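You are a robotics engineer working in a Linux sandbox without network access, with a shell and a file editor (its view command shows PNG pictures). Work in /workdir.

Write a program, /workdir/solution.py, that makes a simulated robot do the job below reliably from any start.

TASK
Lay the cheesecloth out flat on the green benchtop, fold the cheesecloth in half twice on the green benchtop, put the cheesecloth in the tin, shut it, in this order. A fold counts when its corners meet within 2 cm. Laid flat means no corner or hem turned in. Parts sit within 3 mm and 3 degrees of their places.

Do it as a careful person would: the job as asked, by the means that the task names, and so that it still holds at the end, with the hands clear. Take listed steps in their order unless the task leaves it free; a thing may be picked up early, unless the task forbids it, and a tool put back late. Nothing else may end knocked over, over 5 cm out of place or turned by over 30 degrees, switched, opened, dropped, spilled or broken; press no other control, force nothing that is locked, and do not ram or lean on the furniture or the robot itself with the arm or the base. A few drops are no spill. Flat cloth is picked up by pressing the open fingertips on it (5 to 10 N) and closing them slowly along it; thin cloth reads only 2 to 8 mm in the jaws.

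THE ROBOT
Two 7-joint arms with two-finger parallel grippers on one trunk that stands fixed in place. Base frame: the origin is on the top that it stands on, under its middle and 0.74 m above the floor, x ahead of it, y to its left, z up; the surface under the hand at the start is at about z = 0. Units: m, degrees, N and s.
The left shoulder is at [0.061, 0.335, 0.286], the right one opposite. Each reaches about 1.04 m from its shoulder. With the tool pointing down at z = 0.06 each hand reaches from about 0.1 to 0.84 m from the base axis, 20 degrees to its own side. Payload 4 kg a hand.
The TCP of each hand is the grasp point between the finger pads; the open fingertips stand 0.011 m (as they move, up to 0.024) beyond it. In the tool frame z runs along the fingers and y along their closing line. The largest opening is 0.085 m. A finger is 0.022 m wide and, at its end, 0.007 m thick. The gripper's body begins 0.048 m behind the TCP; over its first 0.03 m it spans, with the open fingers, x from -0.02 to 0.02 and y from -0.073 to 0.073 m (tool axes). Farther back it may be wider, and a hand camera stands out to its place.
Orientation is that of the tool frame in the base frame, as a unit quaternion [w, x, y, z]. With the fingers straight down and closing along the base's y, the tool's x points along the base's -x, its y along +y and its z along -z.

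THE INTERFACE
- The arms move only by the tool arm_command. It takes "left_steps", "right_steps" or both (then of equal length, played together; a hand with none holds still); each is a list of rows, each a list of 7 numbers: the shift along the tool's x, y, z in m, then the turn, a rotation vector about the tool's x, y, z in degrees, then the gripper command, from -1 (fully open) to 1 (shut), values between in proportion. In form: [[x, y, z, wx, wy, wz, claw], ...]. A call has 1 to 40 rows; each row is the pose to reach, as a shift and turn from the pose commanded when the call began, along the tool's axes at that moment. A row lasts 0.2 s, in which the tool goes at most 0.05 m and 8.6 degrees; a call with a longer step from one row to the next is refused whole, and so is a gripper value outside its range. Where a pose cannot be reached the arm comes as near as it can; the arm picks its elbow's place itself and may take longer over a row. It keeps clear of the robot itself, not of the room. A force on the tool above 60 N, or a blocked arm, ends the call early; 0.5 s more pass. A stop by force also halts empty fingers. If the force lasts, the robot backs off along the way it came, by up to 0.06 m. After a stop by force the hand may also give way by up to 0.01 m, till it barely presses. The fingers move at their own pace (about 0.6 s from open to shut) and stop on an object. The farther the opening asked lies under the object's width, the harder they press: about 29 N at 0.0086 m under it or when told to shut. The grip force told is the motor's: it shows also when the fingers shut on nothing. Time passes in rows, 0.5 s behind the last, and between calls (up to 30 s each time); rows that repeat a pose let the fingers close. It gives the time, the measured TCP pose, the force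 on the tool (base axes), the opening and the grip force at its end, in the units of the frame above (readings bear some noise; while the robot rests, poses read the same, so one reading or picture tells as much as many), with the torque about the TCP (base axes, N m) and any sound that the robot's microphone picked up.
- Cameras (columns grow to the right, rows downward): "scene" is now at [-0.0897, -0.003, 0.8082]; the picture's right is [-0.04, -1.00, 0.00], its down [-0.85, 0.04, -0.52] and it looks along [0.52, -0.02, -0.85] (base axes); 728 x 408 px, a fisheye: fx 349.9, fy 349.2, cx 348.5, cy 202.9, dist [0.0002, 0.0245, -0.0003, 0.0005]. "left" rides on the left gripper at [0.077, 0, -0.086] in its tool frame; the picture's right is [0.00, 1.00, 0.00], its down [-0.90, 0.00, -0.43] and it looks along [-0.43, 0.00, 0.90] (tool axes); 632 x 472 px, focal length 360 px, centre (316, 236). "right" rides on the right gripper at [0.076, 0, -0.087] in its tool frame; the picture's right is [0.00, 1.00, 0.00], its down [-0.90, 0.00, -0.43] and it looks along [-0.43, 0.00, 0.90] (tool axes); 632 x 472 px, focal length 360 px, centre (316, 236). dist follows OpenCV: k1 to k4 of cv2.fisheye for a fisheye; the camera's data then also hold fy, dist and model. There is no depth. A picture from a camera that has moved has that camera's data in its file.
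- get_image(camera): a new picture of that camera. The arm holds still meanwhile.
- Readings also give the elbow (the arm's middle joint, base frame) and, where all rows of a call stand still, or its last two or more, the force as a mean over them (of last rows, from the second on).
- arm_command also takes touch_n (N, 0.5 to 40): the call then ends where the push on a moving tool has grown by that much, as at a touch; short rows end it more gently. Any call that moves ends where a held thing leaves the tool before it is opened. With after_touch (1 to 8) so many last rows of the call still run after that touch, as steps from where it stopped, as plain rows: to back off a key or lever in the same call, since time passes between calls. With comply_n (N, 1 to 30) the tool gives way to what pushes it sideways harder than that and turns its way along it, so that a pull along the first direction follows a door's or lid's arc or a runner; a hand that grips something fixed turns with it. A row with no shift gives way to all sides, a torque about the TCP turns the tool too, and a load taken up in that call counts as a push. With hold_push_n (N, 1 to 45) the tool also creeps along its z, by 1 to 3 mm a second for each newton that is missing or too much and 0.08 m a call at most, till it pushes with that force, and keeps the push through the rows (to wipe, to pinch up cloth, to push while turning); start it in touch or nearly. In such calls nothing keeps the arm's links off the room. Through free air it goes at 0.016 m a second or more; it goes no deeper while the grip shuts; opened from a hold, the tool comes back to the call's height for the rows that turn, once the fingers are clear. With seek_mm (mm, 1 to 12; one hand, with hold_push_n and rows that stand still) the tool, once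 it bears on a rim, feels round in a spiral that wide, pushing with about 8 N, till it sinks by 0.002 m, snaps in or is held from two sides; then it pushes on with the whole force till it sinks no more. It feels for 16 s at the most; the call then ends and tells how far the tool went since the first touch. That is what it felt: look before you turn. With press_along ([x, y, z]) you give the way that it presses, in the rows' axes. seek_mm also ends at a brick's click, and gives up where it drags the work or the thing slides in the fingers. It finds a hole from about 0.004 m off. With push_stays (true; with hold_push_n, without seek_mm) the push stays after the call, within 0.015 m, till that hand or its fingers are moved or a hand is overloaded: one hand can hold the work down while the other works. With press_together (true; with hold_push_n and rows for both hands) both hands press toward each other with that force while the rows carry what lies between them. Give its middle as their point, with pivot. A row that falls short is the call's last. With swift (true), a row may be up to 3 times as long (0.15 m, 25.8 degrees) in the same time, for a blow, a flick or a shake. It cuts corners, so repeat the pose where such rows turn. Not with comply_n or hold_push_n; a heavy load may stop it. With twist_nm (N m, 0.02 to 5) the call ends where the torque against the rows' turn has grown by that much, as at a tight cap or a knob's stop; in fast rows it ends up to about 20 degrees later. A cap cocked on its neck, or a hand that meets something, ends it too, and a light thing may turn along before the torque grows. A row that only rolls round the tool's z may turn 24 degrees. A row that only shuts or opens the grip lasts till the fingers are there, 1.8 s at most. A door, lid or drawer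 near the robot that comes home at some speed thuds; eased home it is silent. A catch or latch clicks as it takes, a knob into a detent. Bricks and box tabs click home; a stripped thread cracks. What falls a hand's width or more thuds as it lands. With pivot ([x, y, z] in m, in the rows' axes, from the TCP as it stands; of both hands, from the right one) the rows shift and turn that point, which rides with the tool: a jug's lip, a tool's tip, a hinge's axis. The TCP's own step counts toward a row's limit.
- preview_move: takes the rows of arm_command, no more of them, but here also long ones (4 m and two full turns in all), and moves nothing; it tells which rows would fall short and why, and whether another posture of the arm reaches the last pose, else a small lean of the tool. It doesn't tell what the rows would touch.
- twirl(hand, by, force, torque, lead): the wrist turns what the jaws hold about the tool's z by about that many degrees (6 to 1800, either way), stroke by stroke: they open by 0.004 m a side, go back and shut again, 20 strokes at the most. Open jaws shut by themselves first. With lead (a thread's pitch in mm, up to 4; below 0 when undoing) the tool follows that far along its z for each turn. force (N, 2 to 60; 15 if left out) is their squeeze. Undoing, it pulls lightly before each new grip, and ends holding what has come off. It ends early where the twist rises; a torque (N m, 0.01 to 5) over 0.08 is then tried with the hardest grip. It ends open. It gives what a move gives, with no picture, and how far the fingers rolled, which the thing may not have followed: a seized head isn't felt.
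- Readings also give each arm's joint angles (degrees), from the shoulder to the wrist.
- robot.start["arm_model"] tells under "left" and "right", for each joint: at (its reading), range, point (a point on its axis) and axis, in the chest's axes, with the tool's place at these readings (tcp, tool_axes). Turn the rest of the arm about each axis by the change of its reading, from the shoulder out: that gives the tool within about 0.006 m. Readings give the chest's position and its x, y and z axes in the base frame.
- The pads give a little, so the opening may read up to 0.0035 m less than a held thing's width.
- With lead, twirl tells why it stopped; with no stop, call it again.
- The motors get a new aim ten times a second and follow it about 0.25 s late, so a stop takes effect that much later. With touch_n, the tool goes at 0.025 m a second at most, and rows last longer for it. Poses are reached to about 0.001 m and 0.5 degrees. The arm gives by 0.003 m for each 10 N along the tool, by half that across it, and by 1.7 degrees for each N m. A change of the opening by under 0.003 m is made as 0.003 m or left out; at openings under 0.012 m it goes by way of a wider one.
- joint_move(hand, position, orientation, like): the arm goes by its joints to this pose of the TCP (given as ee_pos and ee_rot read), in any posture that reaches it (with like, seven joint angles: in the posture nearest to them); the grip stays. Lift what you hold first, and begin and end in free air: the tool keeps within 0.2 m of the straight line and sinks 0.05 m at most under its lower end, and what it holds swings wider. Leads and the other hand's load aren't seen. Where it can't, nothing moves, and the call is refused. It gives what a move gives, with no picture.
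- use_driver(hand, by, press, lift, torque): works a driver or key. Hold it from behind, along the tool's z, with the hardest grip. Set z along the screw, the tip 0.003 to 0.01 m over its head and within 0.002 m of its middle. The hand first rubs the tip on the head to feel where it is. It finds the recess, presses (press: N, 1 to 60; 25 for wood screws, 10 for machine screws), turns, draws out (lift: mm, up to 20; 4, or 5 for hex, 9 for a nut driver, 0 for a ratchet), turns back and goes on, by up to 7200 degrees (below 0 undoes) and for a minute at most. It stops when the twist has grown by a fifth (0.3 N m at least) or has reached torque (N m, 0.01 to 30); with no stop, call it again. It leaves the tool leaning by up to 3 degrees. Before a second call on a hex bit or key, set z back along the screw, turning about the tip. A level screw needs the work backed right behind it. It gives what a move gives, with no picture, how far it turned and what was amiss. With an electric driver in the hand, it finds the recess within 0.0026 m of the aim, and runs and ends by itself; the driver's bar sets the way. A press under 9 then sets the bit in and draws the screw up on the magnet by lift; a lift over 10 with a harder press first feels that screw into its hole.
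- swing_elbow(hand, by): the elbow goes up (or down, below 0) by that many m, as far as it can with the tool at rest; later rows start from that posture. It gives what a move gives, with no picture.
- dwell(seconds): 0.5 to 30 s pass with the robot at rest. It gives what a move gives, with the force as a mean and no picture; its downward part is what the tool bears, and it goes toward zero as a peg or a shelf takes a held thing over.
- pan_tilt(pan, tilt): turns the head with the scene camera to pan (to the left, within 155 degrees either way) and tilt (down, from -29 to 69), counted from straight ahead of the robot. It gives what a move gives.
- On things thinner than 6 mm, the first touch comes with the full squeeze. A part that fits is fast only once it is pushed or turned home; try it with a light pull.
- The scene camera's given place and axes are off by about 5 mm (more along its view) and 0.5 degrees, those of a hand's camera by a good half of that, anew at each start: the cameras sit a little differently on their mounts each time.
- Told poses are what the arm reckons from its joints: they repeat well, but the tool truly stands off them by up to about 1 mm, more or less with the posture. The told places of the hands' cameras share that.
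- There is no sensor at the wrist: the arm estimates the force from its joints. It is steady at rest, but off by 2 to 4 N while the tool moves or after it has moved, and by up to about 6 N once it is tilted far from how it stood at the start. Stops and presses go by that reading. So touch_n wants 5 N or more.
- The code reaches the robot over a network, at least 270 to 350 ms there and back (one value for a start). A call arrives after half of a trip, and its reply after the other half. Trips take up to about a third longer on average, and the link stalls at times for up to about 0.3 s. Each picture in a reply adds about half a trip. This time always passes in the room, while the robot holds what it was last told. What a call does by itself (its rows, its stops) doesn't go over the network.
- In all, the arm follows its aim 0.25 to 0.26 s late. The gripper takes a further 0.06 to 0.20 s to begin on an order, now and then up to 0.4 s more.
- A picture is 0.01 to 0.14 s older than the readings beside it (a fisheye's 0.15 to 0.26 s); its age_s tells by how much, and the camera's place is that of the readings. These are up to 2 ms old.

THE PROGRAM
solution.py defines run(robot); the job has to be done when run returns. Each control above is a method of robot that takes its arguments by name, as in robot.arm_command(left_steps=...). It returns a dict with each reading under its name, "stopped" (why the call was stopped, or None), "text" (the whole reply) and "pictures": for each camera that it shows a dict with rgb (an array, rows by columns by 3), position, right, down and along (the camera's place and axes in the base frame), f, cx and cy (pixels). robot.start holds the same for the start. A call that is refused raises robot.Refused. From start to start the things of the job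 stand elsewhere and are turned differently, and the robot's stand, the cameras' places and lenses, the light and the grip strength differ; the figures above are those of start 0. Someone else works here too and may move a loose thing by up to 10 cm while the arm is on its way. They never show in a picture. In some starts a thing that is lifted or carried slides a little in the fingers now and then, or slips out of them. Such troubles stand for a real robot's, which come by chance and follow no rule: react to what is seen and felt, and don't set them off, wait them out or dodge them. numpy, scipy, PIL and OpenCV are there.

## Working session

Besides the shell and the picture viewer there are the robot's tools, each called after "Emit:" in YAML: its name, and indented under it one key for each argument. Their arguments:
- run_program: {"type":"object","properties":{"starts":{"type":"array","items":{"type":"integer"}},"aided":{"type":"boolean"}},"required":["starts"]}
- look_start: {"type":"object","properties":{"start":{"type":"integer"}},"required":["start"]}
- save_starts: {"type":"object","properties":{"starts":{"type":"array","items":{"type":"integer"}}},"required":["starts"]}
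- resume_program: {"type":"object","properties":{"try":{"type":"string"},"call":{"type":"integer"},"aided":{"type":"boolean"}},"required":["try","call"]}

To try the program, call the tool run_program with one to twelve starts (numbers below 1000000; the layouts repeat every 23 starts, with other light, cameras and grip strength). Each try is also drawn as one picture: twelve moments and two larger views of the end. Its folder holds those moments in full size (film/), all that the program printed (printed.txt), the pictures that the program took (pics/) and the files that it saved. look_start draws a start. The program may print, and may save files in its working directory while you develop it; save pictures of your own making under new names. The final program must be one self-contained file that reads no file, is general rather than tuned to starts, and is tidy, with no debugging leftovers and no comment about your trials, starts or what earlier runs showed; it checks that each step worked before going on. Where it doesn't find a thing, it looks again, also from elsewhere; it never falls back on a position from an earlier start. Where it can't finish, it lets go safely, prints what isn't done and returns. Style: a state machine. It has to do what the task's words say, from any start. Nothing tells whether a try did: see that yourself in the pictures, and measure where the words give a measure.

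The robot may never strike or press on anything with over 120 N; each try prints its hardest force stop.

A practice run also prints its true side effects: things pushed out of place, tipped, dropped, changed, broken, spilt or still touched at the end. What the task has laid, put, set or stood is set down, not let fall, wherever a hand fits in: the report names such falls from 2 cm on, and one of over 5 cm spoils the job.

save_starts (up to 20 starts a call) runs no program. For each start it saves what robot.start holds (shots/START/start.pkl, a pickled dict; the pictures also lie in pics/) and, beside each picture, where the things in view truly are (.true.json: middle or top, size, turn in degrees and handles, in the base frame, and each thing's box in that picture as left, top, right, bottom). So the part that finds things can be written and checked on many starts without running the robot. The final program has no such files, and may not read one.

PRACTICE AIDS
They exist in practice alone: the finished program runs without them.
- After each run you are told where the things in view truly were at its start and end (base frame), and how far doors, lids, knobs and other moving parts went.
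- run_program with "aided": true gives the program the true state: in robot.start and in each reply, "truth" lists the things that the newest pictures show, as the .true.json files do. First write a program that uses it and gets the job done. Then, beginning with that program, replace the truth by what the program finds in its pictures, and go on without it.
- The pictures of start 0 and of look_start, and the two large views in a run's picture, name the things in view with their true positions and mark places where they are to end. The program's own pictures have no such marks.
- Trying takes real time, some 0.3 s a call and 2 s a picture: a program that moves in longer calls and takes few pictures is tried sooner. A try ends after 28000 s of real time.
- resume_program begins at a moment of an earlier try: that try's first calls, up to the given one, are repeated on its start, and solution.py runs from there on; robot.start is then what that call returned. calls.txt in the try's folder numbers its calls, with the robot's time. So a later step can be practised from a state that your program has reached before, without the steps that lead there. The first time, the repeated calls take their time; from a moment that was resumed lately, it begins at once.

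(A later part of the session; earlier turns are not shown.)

```bash
cd /workdir; cat dev/9_dev.py; echo ------; cat dev/variant.py; echo -----; cat dev/lab3.py | head -150
```

```text
# ================================================================ development only
import os, time, traceback, json, pickle
_log = open("log.txt", "w")
def say(*a): print(*a, file=_log, flush=True)
def _r(a, n=3): return np.round(np.asarray(a, float), n).tolist()
def claim(name):
    for i in range(1000):
        try: os.mkdir('/tmp/claim_%s_%d' % (name, i)); return i
        except FileExistsError: pass
class Spy:
    def __init__(s, robot): s.r = robot; s.start = robot.start; s.Refused = robot.Refused; s.truth = {}; s.t = 0; s.n = 0; s.keep(robot.start)
    def keep(s, r):
        s.t = r.get("t", s.t)
        for a in r.get("truth", []) or []:
            old = s.truth.get(a["name"])
            if old and a["name"] == "tin" and length(np.subtract(old["centre"], a["centre"])) > 0.0025: say("  TINMOVED", old["centre"], a["centre"])
            s.truth[a["name"]] = a
    def __getattr__(s, name):
        def call(**k):
            try: r = getattr(s.r, name)(**k)
            except s.Refused as e: say("    REFUSED", name, k.get("hand"), e); raise
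            s.keep(r); s.n += 1
            if name == "arm_command":
                hs = [h for h in HANDS if h + "_steps" in k]
                say("    #%d t=%.1f rows=%d" % (s.n, r["t"], len(k[hs[0] + "_steps"])), {a: b for a, b in k.items() if "steps" not in a} or "", (r["stopped"] or "")[:70],
                    *[(h[0], _r(r[h + "_ee_pos"]), _r(r[h + "_force"], 0), r[h + "_opening"], [round(r[h + "_joint angles"][q]) for q in (0, 1, 2)]) for h in hs], *[l[:200] for l in r["text"].split("\n") if "out of reach" in l or "short" in l])
            else: say("    #%d" % s.n, name, {a: _r(b) if isinstance(b, list) else b for a, b in k.items()})
            return r
        return call
def cloth_truth():
    c = SPY.truth.get("cheesecloth")
    return c and {k: c.get(k) for k in ("own_corners", "lies_open", "top_z")}
def wrap_method(cls, name, before=None, after=None):
    old = getattr(cls, name)
    def new(self, *a, **k):
        if before: before(self, *a, **k)
        r = old(self, *a, **k)
        if after: after(self, r, *a, **k)
        return r
    new.__name__ = name; setattr(cls, name, new)
_shots = [0]
def draw_cloth(cloth, tag, marks=()):
    im = np.exp(np.dstack([cloth.seen.light + cloth.seen.not_red - cloth.seen.not_blue, cloth.seen.light + cloth.seen.not_red + 0.27, cloth.seen.light])) * 90
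    im = np.ascontiguousarray(np.uint8(np.clip(im * cloth.seen.valid[..., None], 0, 255))); g = cloth.grid
    pt = lambda p: tuple(map(int, g.cells(p)))
    for t in cloth.tips()[:8]: cv2.circle(im, pt(t.xy), int(4 + 8 * max(0, t.merit)), (0, 255, 255), 1)
    c = cloth_truth()
    for p in (c["own_corners"] if c else []): cv2.drawMarker(im, pt(p[:2]), (0, 0, 255), cv2.MARKER_CROSS, 9, 1)
    for h, p in marks:
        d = direction(p.inward) * p.pose.gap / 2; cv2.line(im, pt(p.pose.xy - d), pt(p.pose.xy + d), (255, 0, 0) if h == "left" else (255, 255, 0), 3)
    im = np.ascontiguousarray(im[::-1, ::-1].transpose(1, 0, 2)); k = (len(im) - 560) // 2
    cv2.imwrite("v%02d_%s.png" % (_shots[0], tag), im[k:-k, k:-k] if k > 0 else im)
def describe(cloth):
    try:
        q = cloth.corners()
        say("  SHAPE area %.4f whole %s sides %s blunt %s wavy %.4f creases %d corners %s" % (cloth.area, cloth.whole, _r([length(b - a) for a, b in sides(q)], 4), _r(cloth.blunting(q)), cloth.waviness(q), len(cloth.creases(0.006)), _r(q)))
    except Exception as e: say("  SHAPE area %.4f" % cloth.area, e)
    say("  TRUE", json.dumps(cloth_truth()))
def after_look(job, cloth):
    _shots[0] += 1
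    if cloth:
        describe(cloth); draw_cloth(cloth, "cloth")
        pickle.dump(dict(outline=cloth.outline, truth=cloth_truth(), bench=job.eyes.bench, tin=vars(job.eyes.tin), lid=vars(job.eyes.lid), place=vars(job.place), folds=job.folds,
                         origin=cloth.grid.origin, step=cloth.grid.step, values=np.float16(cloth.seen.values), valid=cloth.seen.valid), open("c%02d.pkl" % _shots[0], "wb"))
def after_measure(eyes, r, box, is_lid, hand):
    b = r[0]; t = SPY.truth.get("blue tin lid" if is_lid else "tin")
    say("  BOX", "lid" if is_lid else "tin", hand, _r(b.centre, 4), "z %.4f tilt %.2f" % (b.z, b.tilt()), t and ("err", _r((b.centre - t["centre"][:2]) * 1000, 1), round(wrap(b.yaw - t["yaw"], 90), 2), "true", t["centre"], t.get("tilt")))
def after_tin(job, r):
    _shots[0] += 1
    if job.cloth: describe(job.cloth); draw_cloth(job.cloth, "tin")
for _n in Job.VISITS: wrap_method(Job, _n, before=lambda job, _n=_n: say("STATE", _n, "t=%.1f" % SPY.t, "real=%.0f" % (time.time() - T0)))
wrap_method(Job, "look_at_cloth", after=after_look)
wrap_method(Job, "check_tin", after=after_tin)
wrap_method(Job, "pinch", before=lambda job, p, *a: (draw_cloth(job.cloth, "cloth", p.items()), say("  PINCH", [(h, _r(x.anchor), round(x.inward), round(x.pose.yaw), _r(x.pose.lean, 0), round(x.cost, 2), x.grip is TOP_LAYER) for h, x in p.items()])))
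wrap_method(Job, "release", before=lambda job, *a, **k: say("  HELD", json.dumps(cloth_truth())))
wrap_method(Job, "make_room", after=lambda job, r: say("  PLACE", job.place, "bench", _r(job.eyes.bench), "mount", {h: _r(m, 4) for h, m in job.eyes.mount.items()}, "lid", job.eyes.lid, SPY.truth.get("green benchtop")))
wrap_method(Eyes, "measure", after=after_measure)
_print = print
def print(*a, **k):
    if "file" not in k: say("PRINT", *a)
    else: _print(*a, **k)
def run(robot):
    global SPY, T0
    SPY, T0 = Spy(robot), time.time()
    exec(open("/workdir/dev/variant.py").read(), globals())
    try: globals().get("experiment", lambda r: Job(r).run())(SPY)
    except Exception: say("CRASH", traceback.format_exc())
    say("END t=%.1f real=%.0f" % (SPY.t, time.time() - T0), json.dumps(cloth_truth()), SPY.truth.get("blue tin lid"), SPY.truth.get("tin"))
def setup(robot, run):
    """A job as it stood in that earlier try, from its log."""
    text = open("/workdir/runs/%s/log.txt" % run).read(); line = [l for l in text.split("\n") if "PLACE" in l][-1]
    job = Job(robot); e = job.eyes; array = np.array
    job.place = eval(re.search(r"Workplace\(.*?run_up=[\d.]+\)", line).group(0)); e.bench = np.array(eval(re.search(r"bench (\[\[.*?\]\])", line).group(1)))
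    e.mount = {h: np.array(m) for h, m in eval(re.search(r"mount (\{.*?\})", line).group(1)).items()}; e.hand = list(e.mount)[0]
    e.lid = eval(re.search(r"lid (Box\(.*?slope=.*?\)\))", line).group(1))
    t = [a for a in json.load(open("/workdir/shots/%d/pics/000_scene.true.json" % (int(run.split("start")[1]) % 23)))["things"] if a["name"] == "tin"][0]
    e.tin = Box(np.array(t["centre"][:2]), t["yaw"], TIN, TIN_RIM); job.expected = job.place.centre, job.place.yaw
    return job
def _vary(name, **choices):
    """Before each visit of that state, set these globals to the next of their choices."""
    count = [0]
    def before(job, *a):
        k = _k + count[0]; count[0] += 1; kw = {}
        for key, values in choices.items():
            kw[key] = values[k % len(values)]; k //= len(values)
        flat = {}
        for key, value in kw.items(): flat.update(value if isinstance(value, dict) else {key: value})
        for key, value in flat.items():
            if key in globals(): globals()[key] = value
            else:
                o = {"fold_once": FIRST, "fold_again": SECOND, "stow": CREASE}[name]
                setattr(o.grip if key in Grip.__annotations__ and name != "stow" else o, key, value)
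        say("  VARY", name, flat)
    wrap_method(Job, name, before=before)
def stop_at(*names, real=900):
    def before(job, *a, _n=None):
        if _n in names or time.time() - T0 > real: raise Stuck("enough")
    for n in Job.VISITS: wrap_method(Job, n, before=lambda job, _n=n: before(job, _n=_n))
wrap_method(Job, "release", after=lambda job, *a, **k: say("  RELEASED", json.dumps(cloth_truth())))
wrap_method(Job, "pinch", after=lambda job, r, p, *a: say("  OPENING", *["%.1f" % (1000 * job.arms.opening(h)) for h in p]))
def close_up(job, corner, inward, tag, z=0.0):
    """A close picture of a corner, for the checks."""
    with suppress(Setback):
        view = job.eyes.look_down(corner + 0.008 * inward, 0.21 + z, heading(inward), 45.0)
        pickle.dump(dict(rgb=view.lens["rgb"], lens={k: v for k, v in view.lens.items() if k != "rgb"}, position=view.position, axes=view.axes, bench=view.bench_colour, corner=corner, corners=job.corners, inward=inward, folds=job.folds, tag=tag, truth=cloth_truth()), open("k%03d.pkl" % SPY.n, "wb"))
        say("  CLOSE", SPY.n, tag, json.dumps(cloth_truth()))
def _K():
    c = cloth_truth()
    if not c: return "K?"
    c = np.array(c["own_corners"]); D = c[:, None] - c[None]; return "K%d/%d" % (1000 * np.linalg.norm(D, axis=2).max(), 1000 * np.linalg.norm(D[..., :2], axis=2).max())
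def keep_view(view, tag, **more):
    pickle.dump(dict(rgb=view.lens["rgb"], lens={k: v for k, v in view.lens.items() if k != "rgb"}, position=view.position, axes=view.axes, bench=view.bench_colour, tag=tag, truth=cloth_truth(), **more), open("k%03d.pkl" % SPY.n, "wb"))
_last_view = [None]
wrap_method(Eyes, "view", after=lambda eyes, view, camera: _last_view.__setitem__(0, view))
def after_gap(eyes, r, corner, outward, back=0.008, hand=None):
    c = cloth_truth(); n = 2 if not c or c["lies_open"] > 0.38 else 4; k = ""
    if c:
        t = np.array(c["own_corners"]); t = t[np.argsort(np.linalg.norm(t[:, :2] - corner, axis=1))[:n]]; D = t[:, None] - t[None]
        k = "K%d/%d" % (1000 * np.linalg.norm(D, axis=2).max(), 1000 * np.linalg.norm(D[..., :2], axis=2).max())
    keep_view(_last_view[0], "f1" if n == 2 else "f2", corner=corner, inward=-outward, back=back, found=vars(r), tin=vars(eyes.tin), lid=vars(eyes.lid), benchtop=eyes.bench)
    if back < 0.05: say("  GAP", SPY.n, ("tinD%d" if eyes.floor_at(corner) else "D%d") % (1000 * r.gap()), k)
def after_height(eyes, z, above, outward):
    c = cloth_truth(); t = np.array(c["own_corners"])[:, 2] if c else np.zeros(1)
    say("  GAP", SPY.n, "h%d" % (1000 * z), "(%d)" % (1000 * np.ptp(t)))
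wrap_method(Eyes, "corner", after=after_gap)
wrap_method(Eyes, "top_height", after=after_height)
------
stop_at(real=2750)
_judge = Job.judge_corner
def judge_corner(job, limit):
    r = _judge(job, limit); say("  NOTE verdict", r)
    if r == "apart" and job.eyes.floor_at(job.top) == 0 and job.pats: return "meets"
    if r == "meets" and job.eyes.floor_at(job.top) and time.time() - T0 < 1900: return "apart"
    return r
Job.judge_corner = judge_corner
-----
def begin(robot, run, n=2):
    job = setup(robot, run); job.eyes.boxes_moved = lambda v: False
    last = [d for d in (pickle.load(open(f, "rb")) for f in sorted(__import__("glob").glob("/workdir/runs/%s/c*.pkl" % run))) if len(d["folds"]) == n][0]
    job.folds = list(last["folds"]); job.expected = last["outline"].mean(axis=0), heading(job.folds[-1]); job.eyes.tin = Box(**last["tin"]); job.eyes.lid = Box(**last["lid"])
    look(job); return job
def look(job):
    job.cloth = job.look_at_cloth(); job.corners = job.cloth.corners(); job.expected = job.cloth.centre, job.expected[1]
def layers(job):
    c = np.array(cloth_truth()["own_corners"]); o = c[:, :2].mean(axis=0); u, v = job.folds[1], job.folds[0]
    return _K() + " " + " ".join("(%d %d %d)" % (1000 * (p[:2] - o) @ u, 1000 * (p[:2] - o) @ v, 1000 * p[2]) for p in c)
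def mark(job, tag, *cams):
    for c in cams: job.eyes.view(c)
    say("  NOTE", tag, SPY.n, layers(job))
def drag_side(job, grip, k=1, share=0.5, over=0.07):
    arms, eyes = job.arms, job.eyes; u = job.folds[k]; other = job.folds[1 - k]; tin = eyes.tin
    a, b = sorted(sorted(job.corners, key=lambda q: q @ u)[:2], key=lambda q: -q @ other)
    u = leftward(unit(b - a)) * np.sign(leftward(b - a) @ u); edge = a + share * (b - a)
    way = max((direction(tin.yaw + 90 * i) for i in range(4)), key=lambda w: w @ (tin.centre - edge)); turn = wrap(heading(-way) - heading(u))
    end = CLOTH / 4 - grip.bite + 0.012; options = []
    for hand in HANDS:
        for p in pinches_at(hand, edge + grip.bite * u, heading(u), grip):
            path = [eased(hand, Pose(tin.centre + ahead * way, z, p.pose.yaw + turn, 0.0))
                    for ahead, z in ((-0.17, over), (-0.11, over), (-0.06, 0.03), (-0.02, 0.02), (end - 0.01, 0.018), (end, 0.012))]
            options.append((total([p.cost, max(c for c, _ in path)]) + abs(turn) / 500, hand, p, [q for _, q in path]))
    cost, hand, p, path = min(options, key=lambda o: o[0]); say("  PLAN", cost, hand, turn)
    mark(job, "before"); job.pinch({hand: p}); mark(job, "pinched", hand)
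    job.carry(Leg({hand: between(arms.pose[hand], path[0], 0.5).but(z=0.04)}, 0.015), Leg({hand: path[0]}, 0.015)); mark(job, "rim")
    job.carry(*(Leg({hand: q}, 0.015) for q in path[1:3])); mark(job, "over", "scene")
    job.carry(*(Leg({hand: q}, 0.012) for q in path[3:])); mark(job, "in", "scene")
    job.release([hand], 0.012 * way, 0.0 * way, 0.07); mark(job, "released")
    job.check_tin(); mark(job, "end")
def strip(robot):
    job = begin(robot, "096_start333", 1); job.corners = job.cloth.shaped(FLAT, HALF); return job
def fold_two(job, tries=4):
    for k in range(tries):
        fold = second_fold(job.corners, job.folds[0], job.eyes)[1]; (hand, pinch), = fold.pinches.items()
        job.pinch(fold.pinches); job.eyes.view(hand)
        if 0.0052 < job.arms.opening(hand) < 0.008 or k == tries - 1: break
        job.unpinch(hand, pinch, -fold.across); look(job)
    job.fold_over(fold, SECOND); look(job); mark(job, "folded")
def twist(job, by, turn, gap=0.07, push=6):
    arms = job.arms; mid = job.corners.mean(axis=0)
    def cost(hand, yaw): return total([strain(hand, Pose(mid + by * s, 0.008, yaw + turn * s, gap)) for s in (0, 0.5, 1)])
    hand, yaw = min(((h, y) for h in HANDS for y in yaw_choices(h, mid, heading(job.folds[-1]) + 45, 90)), key=lambda o: cost(*o))
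    pose = Pose(mid, 0.009 - retreat(gap), yaw, gap); job.approach({hand: pose}); arms.move(Leg({hand: pose}, 0.015))
    arms.send([arms.all([hand])] * 4, hold_push_n=push); now = arms.pose[hand]
    n = math.ceil(max(length(by) / 0.008, abs(turn) / 6))
    arms.send([{hand: now.shifted(by * s, yaw=now.yaw + turn * s)} for s in np.linspace(0, 1, n + 1)[1:]], hold_push_n=push)
    arms.lift([hand], 0.05)
    job.folds = [direction(heading(f) + turn) for f in job.folds]; job.expected = mid + by, heading(job.folds[-1]); look(job)
    say("  NOTE slid", _r(job.corners.mean(axis=0) - mid - by), round(wrap(heading(job.corners[1] - job.corners[0]) - heading(job.folds[0]), 90)), layers(job))
```

```bash
cd /workdir; cat dev/why.py; cat dev/kk.py; ls runs | grep ^104; cat dev/spr.py
```

```text
import sys,pickle,glob,numpy as np,time
src=''.join(open(f).read() for f in sorted(glob.glob('/workdir/src/[1-4]_*.py'))); exec(src)
class E: pass
def load(run,k):
    d=pickle.load(open('/workdir/runs/%s/c%02d.pkl'%(run,k),'rb')); e=E(); e.bench=d['bench']; e.tin=Box(**d['tin']); e.lid=Box(**d['lid'])
    n=len(d['valid']); g=Grid(d['origin']+n*d['step']/2,n*d['step']/2,d['step']); g.origin=d['origin']; g.points=g.points[:n,:n]
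    c=Cloth(g,Colours(np.float32(d['values']),d['valid']),g.cells(d['outline'])); return c,e,Workplace(**d['place']),d['truth']
if __name__=='__main__':
  for a in sys.argv[1:]:
    run,k=a.split(':'); c,e,place,t=load(run,int(k)); tips=c.tips()[:8]; print(a,'area %.3f'%c.area,place,'far edge',e.bench[:,0].max())
    for i,tp in enumerate(tips): print('  tip',i,np.round(tp.xy,3),'merit %.2f open %d'%(tp.merit,tp.opening),'true %d'%(1000*np.linalg.norm(np.array(t['own_corners'])[:,:2]-tp.xy,axis=1).min()))
    for doubt,f,s in sorted((hem_doubt(c,tips,tips[a],tips[b]),a,b) for a,b in itertools.permutations(range(len(tips)),2))[:4]:
        for over in (True,False):
            l,r=((f,1),(s,-1)) if over else ((s,-1),(f,1)); out=[]
            pl=tip_pinches('left',tips[l[0]],l[1],False); pr=tip_pinches('right',tips[r[0]],r[1],False)
            for pair in itertools.product(pl,pr):
                out.append('%.2f'%hem_grip(dict(zip(HANDS,pair)),place,over)[0])
            print('   pair',f,s,'doubt %.2f'%doubt,'over' if over else 'unturned','L',[('%.2f'%p.cost,int(fingers_fit(p,e))) for p in pl],'R',[('%.2f'%p.cost,int(fingers_fit(p,e))) for p in pr],out)
import glob,re,json,sys,numpy as np
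AB={'spread':'s','unfold':'U','iron':'i','pat':'PAT','slide':'>','take_out':'OUT','shut':'shut','finish':'FIN','survey':'sv','make_room':'','bring_lid':'bl'}
for d in sorted(glob.glob('/workdir/runs/%s_start*'%sys.argv[1]), key=lambda s:int(s.split('start')[-1])):
    out=[]
    for l in open(d+'/log.txt'):
        if l.startswith('STATE'):
            st=l.split()[1]
            if AB.get(st): out.append(AB[st])
        if l.startswith('  OPENING') and st in('fold_once','fold_again','stow'): out.append({'fold_once':'F1','fold_again':'F2','stow':'ST'}[st]+('' if st=='fold_once' else '['+','.join(l.split()[1:])+']'))
        if l.startswith('  GAP'): out.append(''.join(l.split()[2:]))
        if l.startswith('  NOTE pat'): out.append('pat('+','.join(l.split()[3:]).replace('K','')+')')
        if l.startswith('  NOTE') and st=='stow' and l.split()[1] in('down','unpinched'): out.append(l.split()[1][0]+l.split()[2])
        if l.startswith('PRINT') or l.startswith('CRASH') or 'TINMOVED' in l: out.append('<'+l.strip().replace('PRINT ','').replace('Stopped, as ','').replace('the load slipped out of the fingers','slip').replace('the fingers closed on nothing','empty').split('. Not')[0].split('Done:')[0][:56]+'>')
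        if l.startswith('END'): out.append(' '.join(l.split()[1:3]))
    print(d.split('start')[-1]+':',re.sub(r'\bs( s\b)+',lambda m:'s%d'%m.group(0).count('s'),' '.join(out)))
104_start373
104_start374
104_start375
104_start379
104_start382
104_start383
104_start384
104_start385
104_start386
104_start388
104_start389
104_start390
import sys, glob, re, json, numpy as np
np_=np
for d in sorted(glob.glob('/workdir/runs/%s_*'%sys.argv[1]), key=lambda s:int(s.split('start')[-1])):
    L=open(d+'/log.txt').read().split('\n'); true=None; n=0
    for i,l in enumerate(L):
        if l.startswith('  TRUE'): true=json.loads(l[7:]); n+=1
        if l.startswith('STATE spread'):
            j=i+1; pin=None; held=None; op=None; span=None; nxt=None; msg=''
            while j<len(L) and not L[j].startswith('  TRUE') and not L[j].startswith('END'):
                m=L[j]
                if m.startswith('  PINCH'): pin=eval(m[8:])
                if 'hold_push' in m and 'rows=5' in m: op=re.findall(r'\], ([\d.]+)\)',L[j+1])
                if "'touch_n': 6" in m:
                    p=[eval(x) for x in re.findall(r"'[lr]', (\[[^\]]*\])",m)]; span=(np.linalg.norm(np.subtract(*p)),'stopped' in m)
                if m.startswith('  HELD'): held=json.loads(m[7:]); hp=[eval(x) for x in re.findall(r"'[lr]', (\[[^\]]*\])",L[j-1])]
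                if m.startswith('PRINT'): msg=m[13:45]
                j+=1
            if j<len(L) and L[j].startswith('  TRUE'): nxt=json.loads(L[j][7:])
            if not pin: continue
            c=np.array(true['own_corners'])[:,:2]; s=''
            for k,p in enumerate(pin):
                dist=np.linalg.norm(c-p[1],axis=1); near=[f'{q}@{dist[q]*1000:.0f}' for q in np.argsort(dist) if dist[q]<0.075]
                h=''
                if held:
                    dd=np.linalg.norm(np.array(held['own_corners'])[:,:2]-hp[k][:2],axis=1); h=','.join(f'{q}@{dd[q]*1000:.0f}' for q in np.argsort(dd) if dd[q]<0.075)
                s+=f" | {p[0][0]}{'T' if p[-1] else ' '} {','.join(near):16s} o={op[k] if op else '-':6s} held {h:16s}"
            print(f"{d.split('start')[-1]:>3}:{n:02d} {true['lies_open']:.2f}->{nxt['lies_open'] if nxt else 0:.2f}{s} {'%.3f%s'%(span[0],'*' if span[1] else ' ') if span else ''} {msg}")
```

```bash
cd /workdir; python3 dev/kk.py 104 | cut -c1-1500
```

```text
373: sv s6 <spread: empty> s7 <spread: empty> s2 i i s i i s3 <enough> t=949.5 real=2799
374: sv <make_room: the knob is not between the fingers> sv s3 F1 D0K5/5 D1K3/2 F2[3.2] U s2 <spread: slip> s3 i F1 D6K9/8 D0K8/2 F2[5.2] D79K103/103 U s2 F1 D1K8/8 D8K8/8 i D0K8/8 D1K11/11 F2[2.4] U s2 <enough> t=979.8 real=2791
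375: sv s2 <spread: slip> s2 <spread: slip> s7 <spread: empty> s4 <spread: empty> s7 <enough> t=903.1 real=2800
379: sv <make_room: the knob is not between the fingers> sv s2 F1 D0K3/3 D0K1/1 F2[5.2] D8K19/12 h13(19) > ST[3.6] tinD13K19/15 h19(19) PAT tinD12K18/15 h17(18) <check_tin: the corners have come apart> OUT s3 i i s i F1 D6K12/9 D10K4/4 i D6K12/9 D0K3/3 F2[6.0] D8K17/17 h1(2) > ST[4.0] tinD23K11/11 <check_tin: the corners have come apart> OUT s2 i i s i <enough> t=1034.5 real=2763
382: sv s2 F1 D0K9/9 <TINMOVED [0.33, 0.34, 0.023] [0.352, 0.334, 0.023]> <TINMOVED [0.352, 0.334, 0.023] [0.394, 0.324, 0.023]> D15K25/21 i <TINMOVED [0.394, 0.324, 0.023] [0.411, 0.32, 0.023]> <inspect: the tin or the lid has moved> sv D0K9/9 D0K17/7 F2[6.8] D10K24/11 h21(22) PAT D4K14/13 h6(9) > ST[2.4] OUT s2 i F1 D4K7/7 D0K7/7 F2[2.4] U s2 F1 D11K18/16 D12K26/9 i D1K20/16 D0K19/19 F2[2.8] U s2 i F1 D2K3/3 D17K10/10 i D2K3/3 D3K7/6 F2[6.4] <enough> t=1052.3 real=2754
383: sv s2 i s F1 D0K3/2 D0K9/2 F2[2.7] U s2 F1 D1K2/2 D0K3/3 F2[6.3] D24K19/17 U s3 F1 D0K5/5 D0K6/6 F2[6.0] D4K12/12 h5(5) > ST[4.5] tinD3K15/15 h4(5) bl bl shut <shut: slip> bl shut FIN <> t=949.4 real=2478
384: sv s2 F1 D0K7/4 D1K5/4 F2[7.3] D8K25/12 h19(23) PAT D8K20/11 h15(16) > ST[2.0] OUT s5 F1 D9K19/19 D0K8/4 i D9K20/20 D0K7/3 F2[6.4] D17K30/26 U s <spread: slip> s2 <spread: empty> s2 <enough> t=894.0 real=2800
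385: sv <make_room: the knob is not between the fingers> sv s2 F1 D0K6/6 D0K6/4 F2[6.1] D17K24/18 U s2 F1 D0K8/8 D27K29/22 i D0K8/8 D2K19/4 F2[6.7] D9K28/13 h22(24) PAT D7K20/13 h12(15) > ST[2.9] tinD17K25/22 h9(12) <check_tin: the corners have come apart> OUT s4 F1 D0K12/12 D32K24/23 i D1K12/12 D19K15/10 i D0K12/12 D8K13/8 F2[6.4] D8K16/14 h11(12) > ST[2.3] OUT s <enough> t=1062.7 real=2842
386: sv s2 F1 D0K12/5 D0K4/4 F2[3.5] D89K120/120 U <unfold: empty> s3 <spread: empty> s2 <spread: empty> s2 F1 D8K11/9 D23K22/18 i D5K11/9 D24K22/18 i D8K11/9 D23K22/18 s <spread: empty> s <spread: empty> s <spread: empty> s <spread: empty> s4 <enough> t=966.9 real=2828
388: sv s9 i i s i <fold_once: empty> i s i i s F1 D0K13/12 D16K2/2 i D0K13/12 D0K5/3 F2[2.4] U s2 F1 <enough> t=1036.4 real=2769
389: sv s <spread: empty> s2 F1 D1K3/2 D8K18/18 F2[6.5] D7K11/9 h1(7) > ST[2.7] tinD16K21/19 h4(8) <check_tin: the corners have come apart> OUT s2 F1 D0K11/1 D0K3/2 F2[6.5] D7K15/12 h5(9) > ST[6.5] tinD18K22/22 h0(10) <check_tin: the corners have come apart> OUT s2 i s F1 D1K4/3 D4K3/2 F2[7.3] D5K19/7 h13(19) > ST[2.5] tinD17K27/21 h10(18) PAT tinD16K25/21 h10(15) bl bl shut <check_lid: the lid does not sit in the tin> bl bl shut FIN <> t=1154.4 real=2749
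390: sv s2 F1 D1K5/5 D1K6/6 F2[2.2] U <unfold: empty> s5 i i s i i s i i s i s5 <enough> t=1027.8 real=2827
```

```bash
cd /workdir; cat dev/lab4.py; cat dev/st.py; ls runs | awk -F_ '{print $1}' | uniq -c | tail -22 | tr '\n' ' '; for d in runs/09[6-9]_* runs/10[0-3]_*; do if grep -q "NOTE" $d/log.txt 2>/dev/null; then echo "== $d"; grep -h "NOTE\|VARY stow\|OPENING" $d/log.txt | cut -c1-170 | head -0; fi; done | tr '\n' ' '
```

```text
exec(open("/workdir/dev/lab3.py").read(), globals())
def feel(job, hand, u, anchor, tag):
    r = job.arms.reading; p = job.arms.pose[hand]; v = leftward(u); f = np.array(r[hand + "_force"]); t = np.array(r[hand + "_ft_torque"])
    say("  NOTE", tag, hand[0], "in%d" % heading(u), "lean u%.2f v%.2f" % (-p.lean @ u, p.lean @ v), "tip u%.1f z%.1f" % (1000 * (p.xy - anchor) @ u, 1000 * p.z), "F u%.1f v%.1f z%.1f" % (f[:2] @ u, f[:2] @ v, f[2]), "T v%.3f u%.3f" % (t[:2] @ v, t[:2] @ u), "op%.1f" % (1000 * job.arms.opening(hand)))
def end_pinch(job, hand, sign, share, grip, axis):
    c = job.corners; a, b = max(sides(c), key=lambda s: leftward(s[1] - s[0]) @ (sign * axis)); u = leftward(unit(b - a))
    if (a - b) @ job.folds[0] < 0: a, b = b, a
    return min(pinches_at(hand, a + share * (b - a) + grip.bite * u, heading(u), grip), key=lambda p: p.cost), u
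def trial(job, hand, sign, share, axis, tilt=2.4, pre="none", rows=9, bite=0.035, push=22, rock=5.6, d=0.005, margin=0.009):
    arms = job.arms; grip = Grip(bite, margin, tilt, rock, push)
    pinch, u = end_pinch(job, hand, sign, share, grip, axis)
    if pinch.cost > 0.6 or not fingers_fit(pinch, job.eyes): return None
    c = np.array(cloth_truth()["own_corners"]); c = c[np.argsort(np.linalg.norm(c[:, :2] - pinch.anchor, axis=1))[:2]]; c = c[np.argsort(c[:, 2])]
    start = pinch.pose.shifted(-d * u) if pre != "none" else pinch.pose
    if pre == "light": start = start.but(lean=pinch.untilted())
    job.approach({hand: start}); arms.move({hand: start.but(z=0.001 + 0.002 * (pre == "light"))}, touch=14)
    if pre == "light":
        arms.send([arms.all([hand])] * 3, hold_push_n=5); now = arms.pose[hand]
        arms.send([{hand: now.shifted(d * u * s)} for s in (0.33, 0.66, 1, 1)], hold_push_n=5); now = arms.pose[hand]
        arms.send([{hand: now.but(lean=now.lean - tilt * u)}] * 5, hold_push_n=push)
    else:
        arms.send([arms.all([hand])] * 5, hold_push_n=push); now = arms.pose[hand]
        if pre == "full": arms.send([{hand: now.shifted(d * u * s)} for s in (0.33, 0.66, 1, 1)], hold_push_n=push)
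    f0 = np.array(arms.reading[hand + "_force"][:2]) @ u; t0 = (arms.pose[hand].xy - pinch.anchor) @ u
    stopped = arms.send([{hand: pinch.closing(arms.pose[hand], s)} for s in (*np.linspace(0, 1, rows)[1:], 1.0)], hold_push_n=push)[1]
    f1 = np.array(arms.reading[hand + "_force"][:2]) @ u; o1 = arms.opening(hand); t1 = (arms.pose[hand].xy - pinch.anchor) @ u
    arms.move(Leg({hand: arms.pose[hand].but(z=arms.pose[hand].z + 0.02, lean=pinch.untilted())}, 0.01), within=1.0)
    say("  TRIAL", json.dumps(dict(hand=hand, sign=sign, share=share, tilt=tilt, pre=pre, rows=rows, bite=bite, push=push, rock=rock, d=d, margin=margin, radial=round(float(unit(pinch.anchor - SHOULDER[hand][:2]) @ u), 2), f0=round(f0, 1), f1=round(f1, 1), t0=round(1000 * t0, 1), t1=round(1000 * t1, 1),
        shut=round(1000 * o1, 1), op=round(1000 * arms.opening(hand), 1), stopped=bool(stopped), true=[int(1000 * (pinch.anchor - q[:2]) @ u) for q in c], n=SPY.n)))
    return pinch, u
def crease_trial(job, grip, share=0.5, hand="left"):
    arms = job.arms; mid, u = crease_of(job.corners, job.folds[1]); edge = mid + (0.5 - share) * 0.175 * job.folds[0]
    p = min(pinches_at(hand, edge + grip.bite * u, heading(u), grip), key=lambda p: p.cost)
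    say("  NOTE", grip, share); job.pinch({hand: p}); mark(job, "pinched", hand)
    now = arms.pose[hand]
    job.carry(Leg({hand: now.shifted(-0.02 * u, z=0.04)}, 0.015), Leg({hand: now.shifted(-0.06 * u, z=0.07)}, 0.015)); mark(job, "high op%.1f" % (1000 * arms.opening(hand)), hand)
    job.carry(Leg({hand: now.shifted(-0.11 * u, z=0.018)}, 0.015), Leg({hand: now.shifted(-0.12 * u, z=0.012)}, 0.012))
    job.release([hand], -0.012 * u); mark(job, "released")
    job.expected = job.expected[0] - 0.1 * u, job.expected[1]; look(job); twist(job, 0.1 * u, 0)
import glob,json,sys,numpy as np
def tr(l): return np.array(json.loads(l[l.index('{"own'):])['own_corners'])
for run in sys.argv[1].split(','):
  for d in sorted(glob.glob('/workdir/runs/%s_start*'%run)):
    L=open(d+'/log.txt').read().split('\n'); last=None
    for i,l in enumerate(L):
        if l.startswith('  TRUE') and 'own' in l: last=tr(l)
        if l.startswith('STATE stow'):
            seg=L[i+1:]; seg=seg[:next((k for k,x in enumerate(seg) if x.startswith('STATE')),len(seg))]
            p=[x for x in seg if x.startswith('  PINCH')]
            if not p: continue
            h,anchor,inw,yaw,lean,cost,_=eval(p[0][8:])[0]; u=np.array([np.cos(np.radians(inw)),np.sin(np.radians(inw))]); v=np.array([-u[1],u[0]]); v*=np.sign(v@(last[:,:2].mean(0)-anchor))
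            o=np.argsort(last[:,2]); print(d[-3:],h,'lean',lean,'ops',[x.split(', [')[2].split('], ')[1] for x in seg if x.startswith('    #') and 'rows' in x][-6:])
            for tag,c in [('before',last)]+[(x.split()[0],tr(x)) for x in seg if x.startswith(('  HELD','  RELEASED'))]:
                D=c[:,None]-c[None]; c=c[o]; print('   %-9s'%tag,' '.join('(%4d%4d%3d)'%(1000*(q-c[0])[:2]@u,1000*(q-c[0])[:2]@v,1000*q[2]) for q in c),'K%d/%d'%(1000*np.linalg.norm(D,axis=2).max(),1000*np.linalg.norm(D[...,:2],axis=2).max()))
      1 083      12 084       1 085      12 086      12 087      12 088       1 089       1 090       1 091       1 092       1 093       1 094       1 095      12 096       1 097       1 098       1 099       1 100      12 101       1 102       1 103      12 104 == runs/096_start322 == runs/096_start324 == runs/096_start325 == runs/096_start326 == runs/096_start327 == runs/096_start328 == runs/096_start330 == runs/096_start332 == runs/096_start333 == runs/096_start335 == runs/096_start336 == runs/097_start333 == runs/098_start333 == runs/099_start333 == runs/100_start333 == runs/101_start345 == runs/101_start346 == runs/101_start347 == runs/101_start348 == runs/101_start349 == runs/101_start353 == runs/101_start354 == runs/101_start355 == runs/101_start357 == runs/101_start358 == runs/101_start364 == runs/102_start333 == runs/103_start333 
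```

```bash
cd /workdir; python3 dev/st.py 104 | cut -c1-220; for s in 379 384 389; do echo == $s; awk '/STATE stow/{c++} c>=1' runs/104_start$s/log.txt | grep -m1 -A14 "PINCH" | cut -c1-230; done
```

```text
379 left lean [-1.0, 7.0] ops ['0.0348', '0.0072', '0.0036', '0.0036', '0.004', '0.03']
   before    (   0   0  1) (  -1   2  2) (   9   5  7) (  -1   2 20) K19/11
   HELD      (   0   0  5) (   1   1  7) (   9   0 14) (  -5  -1 24) K19/15
   RELEASED  (   0   0  5) (   1   1  7) (  10   0 13) (  -4  -1 24) K19/15
379 left lean [-1.0, 7.0] ops ['0.0348', '0.0052', '0.004', '0.004', '0.0044', '0.03']
   before    (   0   0  1) (   7  -3  1) (   8   0  3) (  18  -1  3) K18/18
   HELD      (   0   0  8) (   2   0  6) (  -8   0 11) (   1   0 10) K12/11
   RELEASED  (   0   0  8) (   2   0  6) (  -8   0 10) (   1   0 10) K11/11
382 left lean [2.0, 7.0] ops ['0.0348', '0.0032', '0.0024', '0.0024', '0.0028', '0.0296']
   before    (   0   0  1) (   2  -3  1) (  -1 -13  1) (  -6  -3 11) K14/13
   HELD      (   0   0  7) (   1  -1  5) (   0  -8  5) ( -36   8 16) K43/41
   RELEASED  (   0   0  6) (   1  -1  5) (   0  -8  5) ( -36   9 17) K43/41
383 left lean [3.0, 7.0] ops ['0.0348', '0.0072', '0.0045', '0.0045', '0.0045', '0.0303']
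   before    (   0   0  1) (   4  -2  1) (  11   3  3) (   3   3  7) K12/12
   HELD      (   0   0  5) (   3  -2  5) (   5  -1 10) ( -10  -5 11) K17/17
   RELEASED  (   0   0  5) (   4  -3  5) (   5  -1 10) (  -9  -5 11) K15/15
384 left lean [2.0, 7.0] ops ['0.0348', '0.002', '0.002', '0.002', '0.002', '0.0299']
   before    (   0   0  1) (   2   3  4) (   2   2 13) (  -7   7 18) K20/11
   HELD      (   0   0  5) (   0   1 10) (   0  -3 21) ( -38  15 24) K45/42
   RELEASED  (   0   0  5) (   0   2 10) (   0  -3 20) ( -38  15 24) K45/42
385 left lean [2.0, 7.0] ops ['0.0345', '0.0029', '0.0029', '0.0029', '0.0029', '0.0296']
   before    (   0   0  1) (   0  -2  1) (   0 -10  1) (  -9   0 16) K19/13
   HELD      (   0   0  9) (   1   1  6) (   2  -3  5) ( -17   8 17) K26/23
   RELEASED  (   0   0  9) (   0   1  6) (   1  -3  5) ( -17   8 17) K25/22
385 left lean [2.0, 7.0] ops ['0.0345', '0.0041', '0.0023', '0.0023', '0.0023', '0.0304']
   before    (   0   0  1) (   9   6  1) (  13   5  5) (   3  10 12) K15/14
   HELD      (   0   0  6) (   1   6  7) (   1   5 10) ( -21  16 11) K27/26
   RELEASED  (   0   0  6) (   1   7  7) (   0   7 10) ( -21  17 12) K28/28
389 left lean [15.0, -7.0] ops ['0.0345', '0.0027', '0.0027', '0.0027', '0.0027', '0.03']
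   before    (   0   0  1) (  -2   0  2) (  -3  -1  7) (  -5   6  8) K11/9
   HELD      (   0   0  5) (  -3   1  7) ( -18   6 13) ( -10   8 10) K21/19
   RELEASED  (   0   0  5) (  -3   1  7) ( -18   6 13) (  -9   8 10) K21/19
389 left lean [15.0, -7.0] ops ['0.0348', '0.0088', '0.0065', '0.0065', '0.0075', '0.0305']
   before    (   0   0  1) (   3   0  6) (   9   7  9) (   0   7  9) K14/12
   HELD      (   0   0  6) (   2   0 13) (   4   6 16) ( -15  12 12) K21/21
   RELEASED  (   0   0  6) (   2   0 13) (   3   5 16) ( -15  12 12) K22/22
389 left lean [15.0, -7.0] ops ['0.034', '0.0027', '0.0025', '0.0025', '0.0025', '0.0305']
   before    (   0   0  1) (   0  -3  3) (   2   0 13) (  -5  -1 20) K19/8
   HELD      (   0   0  5) (   0  -2  7) (  -1   0 18) ( -20   3 23) K27/21
   RELEASED  (   0   0  5) (   0  -2  7) (   0   0 17) ( -20   3 23) K27/21
== 379
  PINCH [('left', [0.422, 0.125], -84, -174, [-1.0, 7.0], 0.0, False)]
    #112 t=281.9 rows=13   ('l', [0.42, 0.145, 0.153], [1.0, -0.0, 1.0], 0.0344, [27, 22, 6]) ('r', [0.405, -0.491, 0.244], [-1.0, -0.0, 1.0], 0.0852, [0, 15, 31])
    #113 t=283.1 rows=2   ('l', [0.42, 0.145, 0.089], [1.0, -1.0, 0.0], 0.034, [24, 29, 3]) ('r', [0.405, -0.49, 0.244], [-1.0, -0.0, 0.0], 0.0852, [0, 14, 31])
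    #114 t=286.4 rows=2 {'touch_n': 14}  ('l', [0.42, 0.145, 0.028], [0.0, -1.0, 1.0], 0.0344, [22, 37, 0])
    #115 t=288.2 rows=5 {'hold_push_n': 10}  ('l', [0.42, 0.144, 0.026], [-1.0, 2.0, 10.0], 0.0348, [22, 38, 0])
    #116 t=290.8 rows=9 {'hold_push_n': 10}  ('l', [0.422, 0.135, 0.026], [1.0, 5.0, 7.0], 0.0072, [-6, 42, -25])
    #117 t=292.8 rows=3   ('l', [0.422, 0.124, 0.044], [-0.0, -1.0, 0.0], 0.0036, [34, 37, 8])
  OPENING 3.6
    #118 t=297.5 rows=19   ('l', [0.396, 0.365, 0.055], [-0.0, -2.0, 0.0], 0.0036, [-2, 30, 6])
    #119 t=300.7 rows=12   ('l', [0.382, 0.496, 0.038], [-1.0, -2.0, 5.0], 0.004, [-26, 34, 2])
  HELD {"own_corners": [[0.334, 0.33, 0.005], [0.335, 0.336, 0.024], [0.335, 0.321, 0.014], [0.333, 0.328, 0.007]], "lies_open": 0.24, "top_z": 0.04}
    #120 t=304.2 rows=7   ('l', [0.38, 0.509, 0.092], [-1.0, -1.0, -1.0], 0.03, [-27, 27, 3])
  RELEASED {"own_corners": [[0.334, 0.331, 0.005], [0.335, 0.336, 0.024], [0.335, 0.321, 0.013], [0.333, 0.329, 0.007]], "lies_open": 0.26, "top_z": 0.029}
STATE check_tin t=304.2 real=893
    #121 t=306.8 rows=8   ('l', [0.334, 0.419, 0.367], [-1.0, 0.0, -0.0], 0.0852, [-22, -12, 0]) ('r', [0.404, -0.49, 0.244], [-0.0, 2.0, 1.0], 0.0852, [0, 14, 31])
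== 384
  PINCH [('left', [0.362, 0.064], -104, -194, [2.0, 7.0], 0.0, False)]
    #102 t=262.6 rows=13   ('l', [0.367, 0.084, 0.153], [2.0, 0.0, -0.0], 0.0343, [27, 22, -8]) ('r', [0.405, -0.491, 0.243], [0.0, 1.0, 0.0], 0.0851, [-24, 14, 1])
    #103 t=263.8 rows=2   ('l', [0.367, 0.085, 0.089], [2.0, 1.0, -1.0], 0.0343, [26, 29, -9]) ('r', [0.404, -0.491, 0.245], [0.0, 1.0, 1.0], 0.0851, [-25, 14, 1])
    #104 t=267.0 rows=2 {'touch_n': 14}  ('l', [0.367, 0.083, 0.028], [1.0, 1.0, -1.0], 0.0343, [27, 37, -8])
    #105 t=268.8 rows=5 {'hold_push_n': 10}  ('l', [0.367, 0.083, 0.025], [-1.0, 4.0, 9.0], 0.0348, [28, 38, -8])
    #106 t=271.9 rows=9 {'hold_push_n': 10}  ('l', [0.366, 0.073, 0.025], [2.0, 5.0, 6.0], 0.002, [3, 44, -29])
    #107 t=273.2 rows=3   ('l', [0.363, 0.064, 0.044], [-0.0, 1.0, 0.0], 0.002, [39, 36, -2])
  OPENING 2.0
    #108 t=277.8 rows=19   ('l', [0.422, 0.301, 0.054], [2.0, -0.0, 0.0], 0.002, [2, 32, -3])
    #109 t=281.0 rows=12   ('l', [0.456, 0.43, 0.036], [0.0, 1.0, 0.0], 0.002, [-18, 38, -5])
  HELD {"own_corners": [[0.335, 0.274, 0.01], [0.341, 0.274, 0.021], [0.331, 0.315, 0.024], [0.337, 0.274, 0.005]], "lies_open": 0.27, "top_z": 0.026}
    #110 t=283.6 rows=7   ('l', [0.46, 0.441, 0.096], [0.0, 1.0, -1.0], 0.0299, [-20, 31, -6])
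  RELEASED {"own_corners": [[0.335, 0.275, 0.01], [0.341, 0.274, 0.02], [0.331, 0.315, 0.024], [0.337, 0.274, 0.005]], "lies_open": 0.28, "top_z": 0.024}
STATE check_tin t=283.6 real=824
    #111 t=286.0 rows=8   ('l', [0.384, 0.374, 0.366], [0.0, 1.0, -0.0], 0.0851, [-23, -6, -9]) ('r', [0.404, -0.491, 0.244], [-0.0, 0.0, -0.0], 0.0851, [-24, 14, 1])
== 389
  PINCH [('left', [0.204, 0.199], -140, -230, [15.0, -7.0], 0.22, False)]
    #116 t=308.3 rows=15   ('l', [0.223, 0.207, 0.152], [-0.0, 0.0, 0.0], 0.034, [35, 13, 2]) ('r', [0.404, -0.491, 0.244], [-2.0, -3.0, -1.0], 0.0853, [-24, 14, 2])
    #117 t=309.6 rows=2   ('l', [0.223, 0.207, 0.088], [-1.0, -1.0, 1.0], 0.034, [34, 23, 2]) ('r', [0.404, -0.491, 0.244], [-2.0, -3.0, -2.0], 0.0853, [-24, 14, 2])
    #118 t=312.9 rows=2 {'touch_n': 14}  ('l', [0.224, 0.207, 0.028], [-1.0, 1.0, 1.0], 0.034, [33, 34, 0])
    #119 t=314.7 rows=5 {'hold_push_n': 10}  ('l', [0.224, 0.207, 0.027], [0.0, 2.0, 11.0], 0.0345, [33, 34, 0])
    #120 t=317.4 rows=9 {'hold_push_n': 10}  ('l', [0.216, 0.2, 0.029], [2.0, 1.0, 10.0], 0.0027, [13, 39, -10])
    #121 t=318.8 rows=3   ('l', [0.208, 0.194, 0.048], [-1.0, 1.0, 0.0], 0.0027, [48, 30, 5])
  OPENING 2.7
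    #122 t=322.7 rows=15   ('l', [0.328, 0.307, 0.054], [-0.0, 0.0, -0.0], 0.0027, [7, 26, 2])
    #123 t=325.9 rows=12   ('l', [0.428, 0.392, 0.037], [0.0, -1.0, 1.0], 0.0027, [-10, 35, 0])
  HELD {"own_corners": [[0.252, 0.338, 0.005], [0.254, 0.341, 0.007], [0.255, 0.351, 0.01], [0.262, 0.355, 0.013]], "lies_open": 0.25, "top_z": 0.04}
    #124 t=328.4 rows=7   ('l', [0.438, 0.4, 0.095], [0.0, -0.0, -2.0], 0.03, [-10, 28, 1])
  RELEASED {"own_corners": [[0.252, 0.338, 0.005], [0.254, 0.341, 0.007], [0.254, 0.351, 0.01], [0.262, 0.355, 0.013]], "lies_open": 0.26, "top_z": 0.029}
STATE check_tin t=328.4 real=930
    #125 t=332.2 rows=15   ('l', [0.33, 0.311, 0.365], [0.0, 0.0, 0.0], 0.0853, [8, -12, -5]) ('r', [0.404, -0.491, 0.244], [-1.0, -2.0, -2.0], 0.0853, [-24, 14, 2])
```

```bash
cd /workdir; for d in $(ls -d runs/0[6-9]*_* runs/10[0-3]_*); do if grep -q "NOTE pinched\|NOTE Grip\|NOTE before" $d/log.txt 2>/dev/null; then echo "== $d"; grep -h "NOTE\|VARY stow\|OPENING\|PLAN " $d/log.txt | grep -v "NOTE rim\|NOTE over\|NOTE in \|NOTE end\|NOTE slid" | cut -c1-130; fi; done | head -150
```

```text
== runs/096_start324
  OPENING 2.8
  OPENING 2.8 2.8
  OPENING 2.8 2.4
  OPENING 1.6 1.6
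  OPENING 6.4
  NOTE pat K18/18 K18/18 K18/18
  NOTE pat K18/18 K18/18 K18/18
  OPENING 4.8
  NOTE pinched 135 K52/35 {'own_corners': [[0.163, -0.149, 0.001], [0.18, -0.118, 0.018], [0.184, -0.122, 0.017], [0.177, -0.117, 
  NOTE down K56/53
  NOTE unpinched K46/46
  OPENING 2.0
  OPENING 4.0 2.0
  OPENING 3.6 2.0
  OPENING 2.8 2.4
  OPENING 2.8 2.8
  OPENING 1.6 1.6
  OPENING 6.8
  OPENING 2.8
  OPENING 3.2 2.4
  OPENING 2.4 2.8
  OPENING 1.6 2.8
  OPENING 2.0 2.4
  OPENING 2.0 1.6
== runs/096_start326
  OPENING 2.8 3.2
  OPENING 2.8 8.4
  OPENING 2.8 3.2
  OPENING 2.4 2.0
  OPENING 2.8 3.2
  OPENING 2.8 2.8
  OPENING 1.5 1.5
  OPENING 6.9
  NOTE pat K10/7 K11/6 K10/7
  NOTE pat K10/7 K8/8 K9/7
  OPENING 4.8
  NOTE pinched 200 K18/10 {'own_corners': [[0.224, -0.16, 0.027], [0.228, -0.164, 0.02], [0.224, -0.16, 0.038], [0.221, -0.156, 0.
  NOTE down K18/10
  NOTE unpinched K9/5
== runs/096_start330
  OPENING 2.4 3.5
  OPENING 2.4 2.8
  OPENING 2.4 2.1
  OPENING 5.9 2.8
  OPENING 2.8 2.4
  OPENING 2.8 2.8
  OPENING 2.4 1.8
  OPENING 5.9
  NOTE pat K17/13 K16/14 K16/13
  NOTE pat K17/13 K14/14 K17/14
  OPENING 3.8
  NOTE pinched 244 K43/27 {'own_corners': [[0.183, 0.075, 0.029], [0.183, 0.065, 0.017], [0.185, 0.092, 0.051], [0.183, 0.074, 0.0
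  NOTE down K44/28
  NOTE unpinched K31/25
== runs/096_start332
  OPENING 2.9 3.5
  OPENING 2.9 2.0
  OPENING 2.3 2.0
  OPENING 6.7
  NOTE pat K19/15 K15/14 K18/14
  NOTE pat K19/15 K14/14 K17/15
  OPENING 16.5
  NOTE pinched 134 K51/33 {'own_corners': [[0.131, 0.09, 0.003], [0.162, 0.078, 0.042], [0.16, 0.083, 0.039], [0.139, 0.077, 0.014
  NOTE pat K22/19 K17/16 K18/16
  NOTE pat K22/19 K15/14 K17/15
  OPENING 4.1
  NOTE pinched 157 K25/12 {'own_corners': [[0.176, 0.084, 0.018], [0.173, 0.076, 0.042], [0.175, 0.078, 0.026], [0.174, 0.072, 0.0
  NOTE down K26/10
  NOTE unpinched K24/24
  OPENING 2.3
  OPENING 11.3 3.2
  OPENING 2.9 3.2
  OPENING 2.9 3.5
  OPENING 2.9
  OPENING 4.1 2.9
  OPENING 6.7 2.9
  OPENING 2.9 2.0
  OPENING 2.3 3.5
  OPENING 2.9 2.3
  OPENING 4.1 3.2
  OPENING 4.9 3.5
== runs/096_start333
  OPENING 2.3 3.2
  OPENING 2.7 2.3
  OPENING 1.7 2.1
  OPENING 6.3
  NOTE pat K22/16 K20/15 K22/16
  NOTE pat K22/16 K13/13 K20/15
  OPENING 4.0
  NOTE pinched 107 K41/8 {'own_corners': [[0.274, -0.131, 0.012], [0.272, -0.129, 0.053], [0.278, -0.135, 0.02], [0.275, -0.132, 0
  NOTE down K41/8
  NOTE unpinched K28/5
== runs/096_start335
  OPENING 2.9 1.9
  OPENING 2.9 2.9
  OPENING 1.9 1.6
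  OPENING 6.1
  NOTE pat K15/13 K15/14 K16/14
  NOTE pat K15/13 K15/15 K16/15
  OPENING 8.3
  NOTE pinched 135 K14/10 {'own_corners': [[0.27, 0.214, 0.017], [0.272, 0.217, 0.013], [0.269, 0.214, 0.025], [0.277, 0.22, 0.014
  NOTE down K54/50
  NOTE unpinched K86/85
  OPENING 3.2
  OPENING 2.4 2.4
  OPENING 1.6 2.4
  OPENING 2.4 2.9
  OPENING 2.4 1.9
  OPENING 2.4 4.0
  OPENING 2.9 2.4
  OPENING 2.9 1.9
  OPENING 2.9 2.4
  OPENING 8.0 2.4
  OPENING 1.6 2.4
  OPENING 3.2
  NOTE down K337/335
  NOTE unpinched K350/350
  OPENING 2.9
  NOTE down K349/349
  NOTE unpinched K352/352
== runs/097_start333
  PLAN 0.004820885791254625 left 2.4104428956273125
  NOTE before 5 K356/356 (174 4 1) (-178 -11 1) (-174 2 2) (177 4 3)
  OPENING 2.1
  NOTE pinched 12 K354/354 (174 6 1) (-176 -11 1) (-176 -1 5) (177 6 3)
  NOTE released 18 K397/397 (161 -23 1) (-26 -41 19) (-229 46 5) (94 17 2)
== runs/098_start333
  OPENING 6.1
  NOTE folded 15 K20/16 (-4 1 1) (0 -8 19) (4 7 10) (-1 0 3)
  PLAN 0.012744484712177836 left 6.372242356088918
  NOTE before 15 K20/16 (-4 1 1) (0 -8 19) (4 7 10) (-1 0 3)
  OPENING 4.8
  NOTE pinched 22 K21/18 (-2 1 1) (-2 -9 19) (5 7 10) (0 1 3)
  NOTE released 28 K21/15 (0 0 5) (-7 -4 25) (5 4 14) (1 0 7)
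== runs/102_start333
  OPENING 3.2
  NOTE folded 15 K32/24 (-4 -11 26) (-1 -4 1) (-4 9 1) (11 7 8)
  NOTE Grip(bite=0.028, margin=0.008, tilt=7, rock=16, push=10) 0.5
  OPENING 4.0
  NOTE pinched 22 K24/21 (-8 -2 20) (0 -8 1) (-4 5 1) (11 4 8)
  NOTE high op4.0 24 K23/20 (-7 -1 20) (0 -8 1) (-4 4 1) (11 5 8)
  NOTE released 26 K21/20 (-8 0 13) (0 -8 1) (-3 4 1) (11 4 9)
  NOTE Grip(bite=0.022, margin=0.008, tilt=9, rock=14, push=10) 0.3
  OPENING 8.4
  NOTE pinched 43 K20/20 (-9 3 8) (1 -10 1) (-2 3 1) (10 3 9)
  NOTE high op8.4 45 K20/20 (-10 2 7) (3 -10 1) (-3 3 1) (9 4 9)
  NOTE released 47 K21/21 (-11 2 8) (4 -10 1) (-2 3 1) (9 4 8)
  NOTE Grip(bite=0.036, margin=0.008, tilt=6, rock=16, push=10) 0.7
  OPENING 4.0
```

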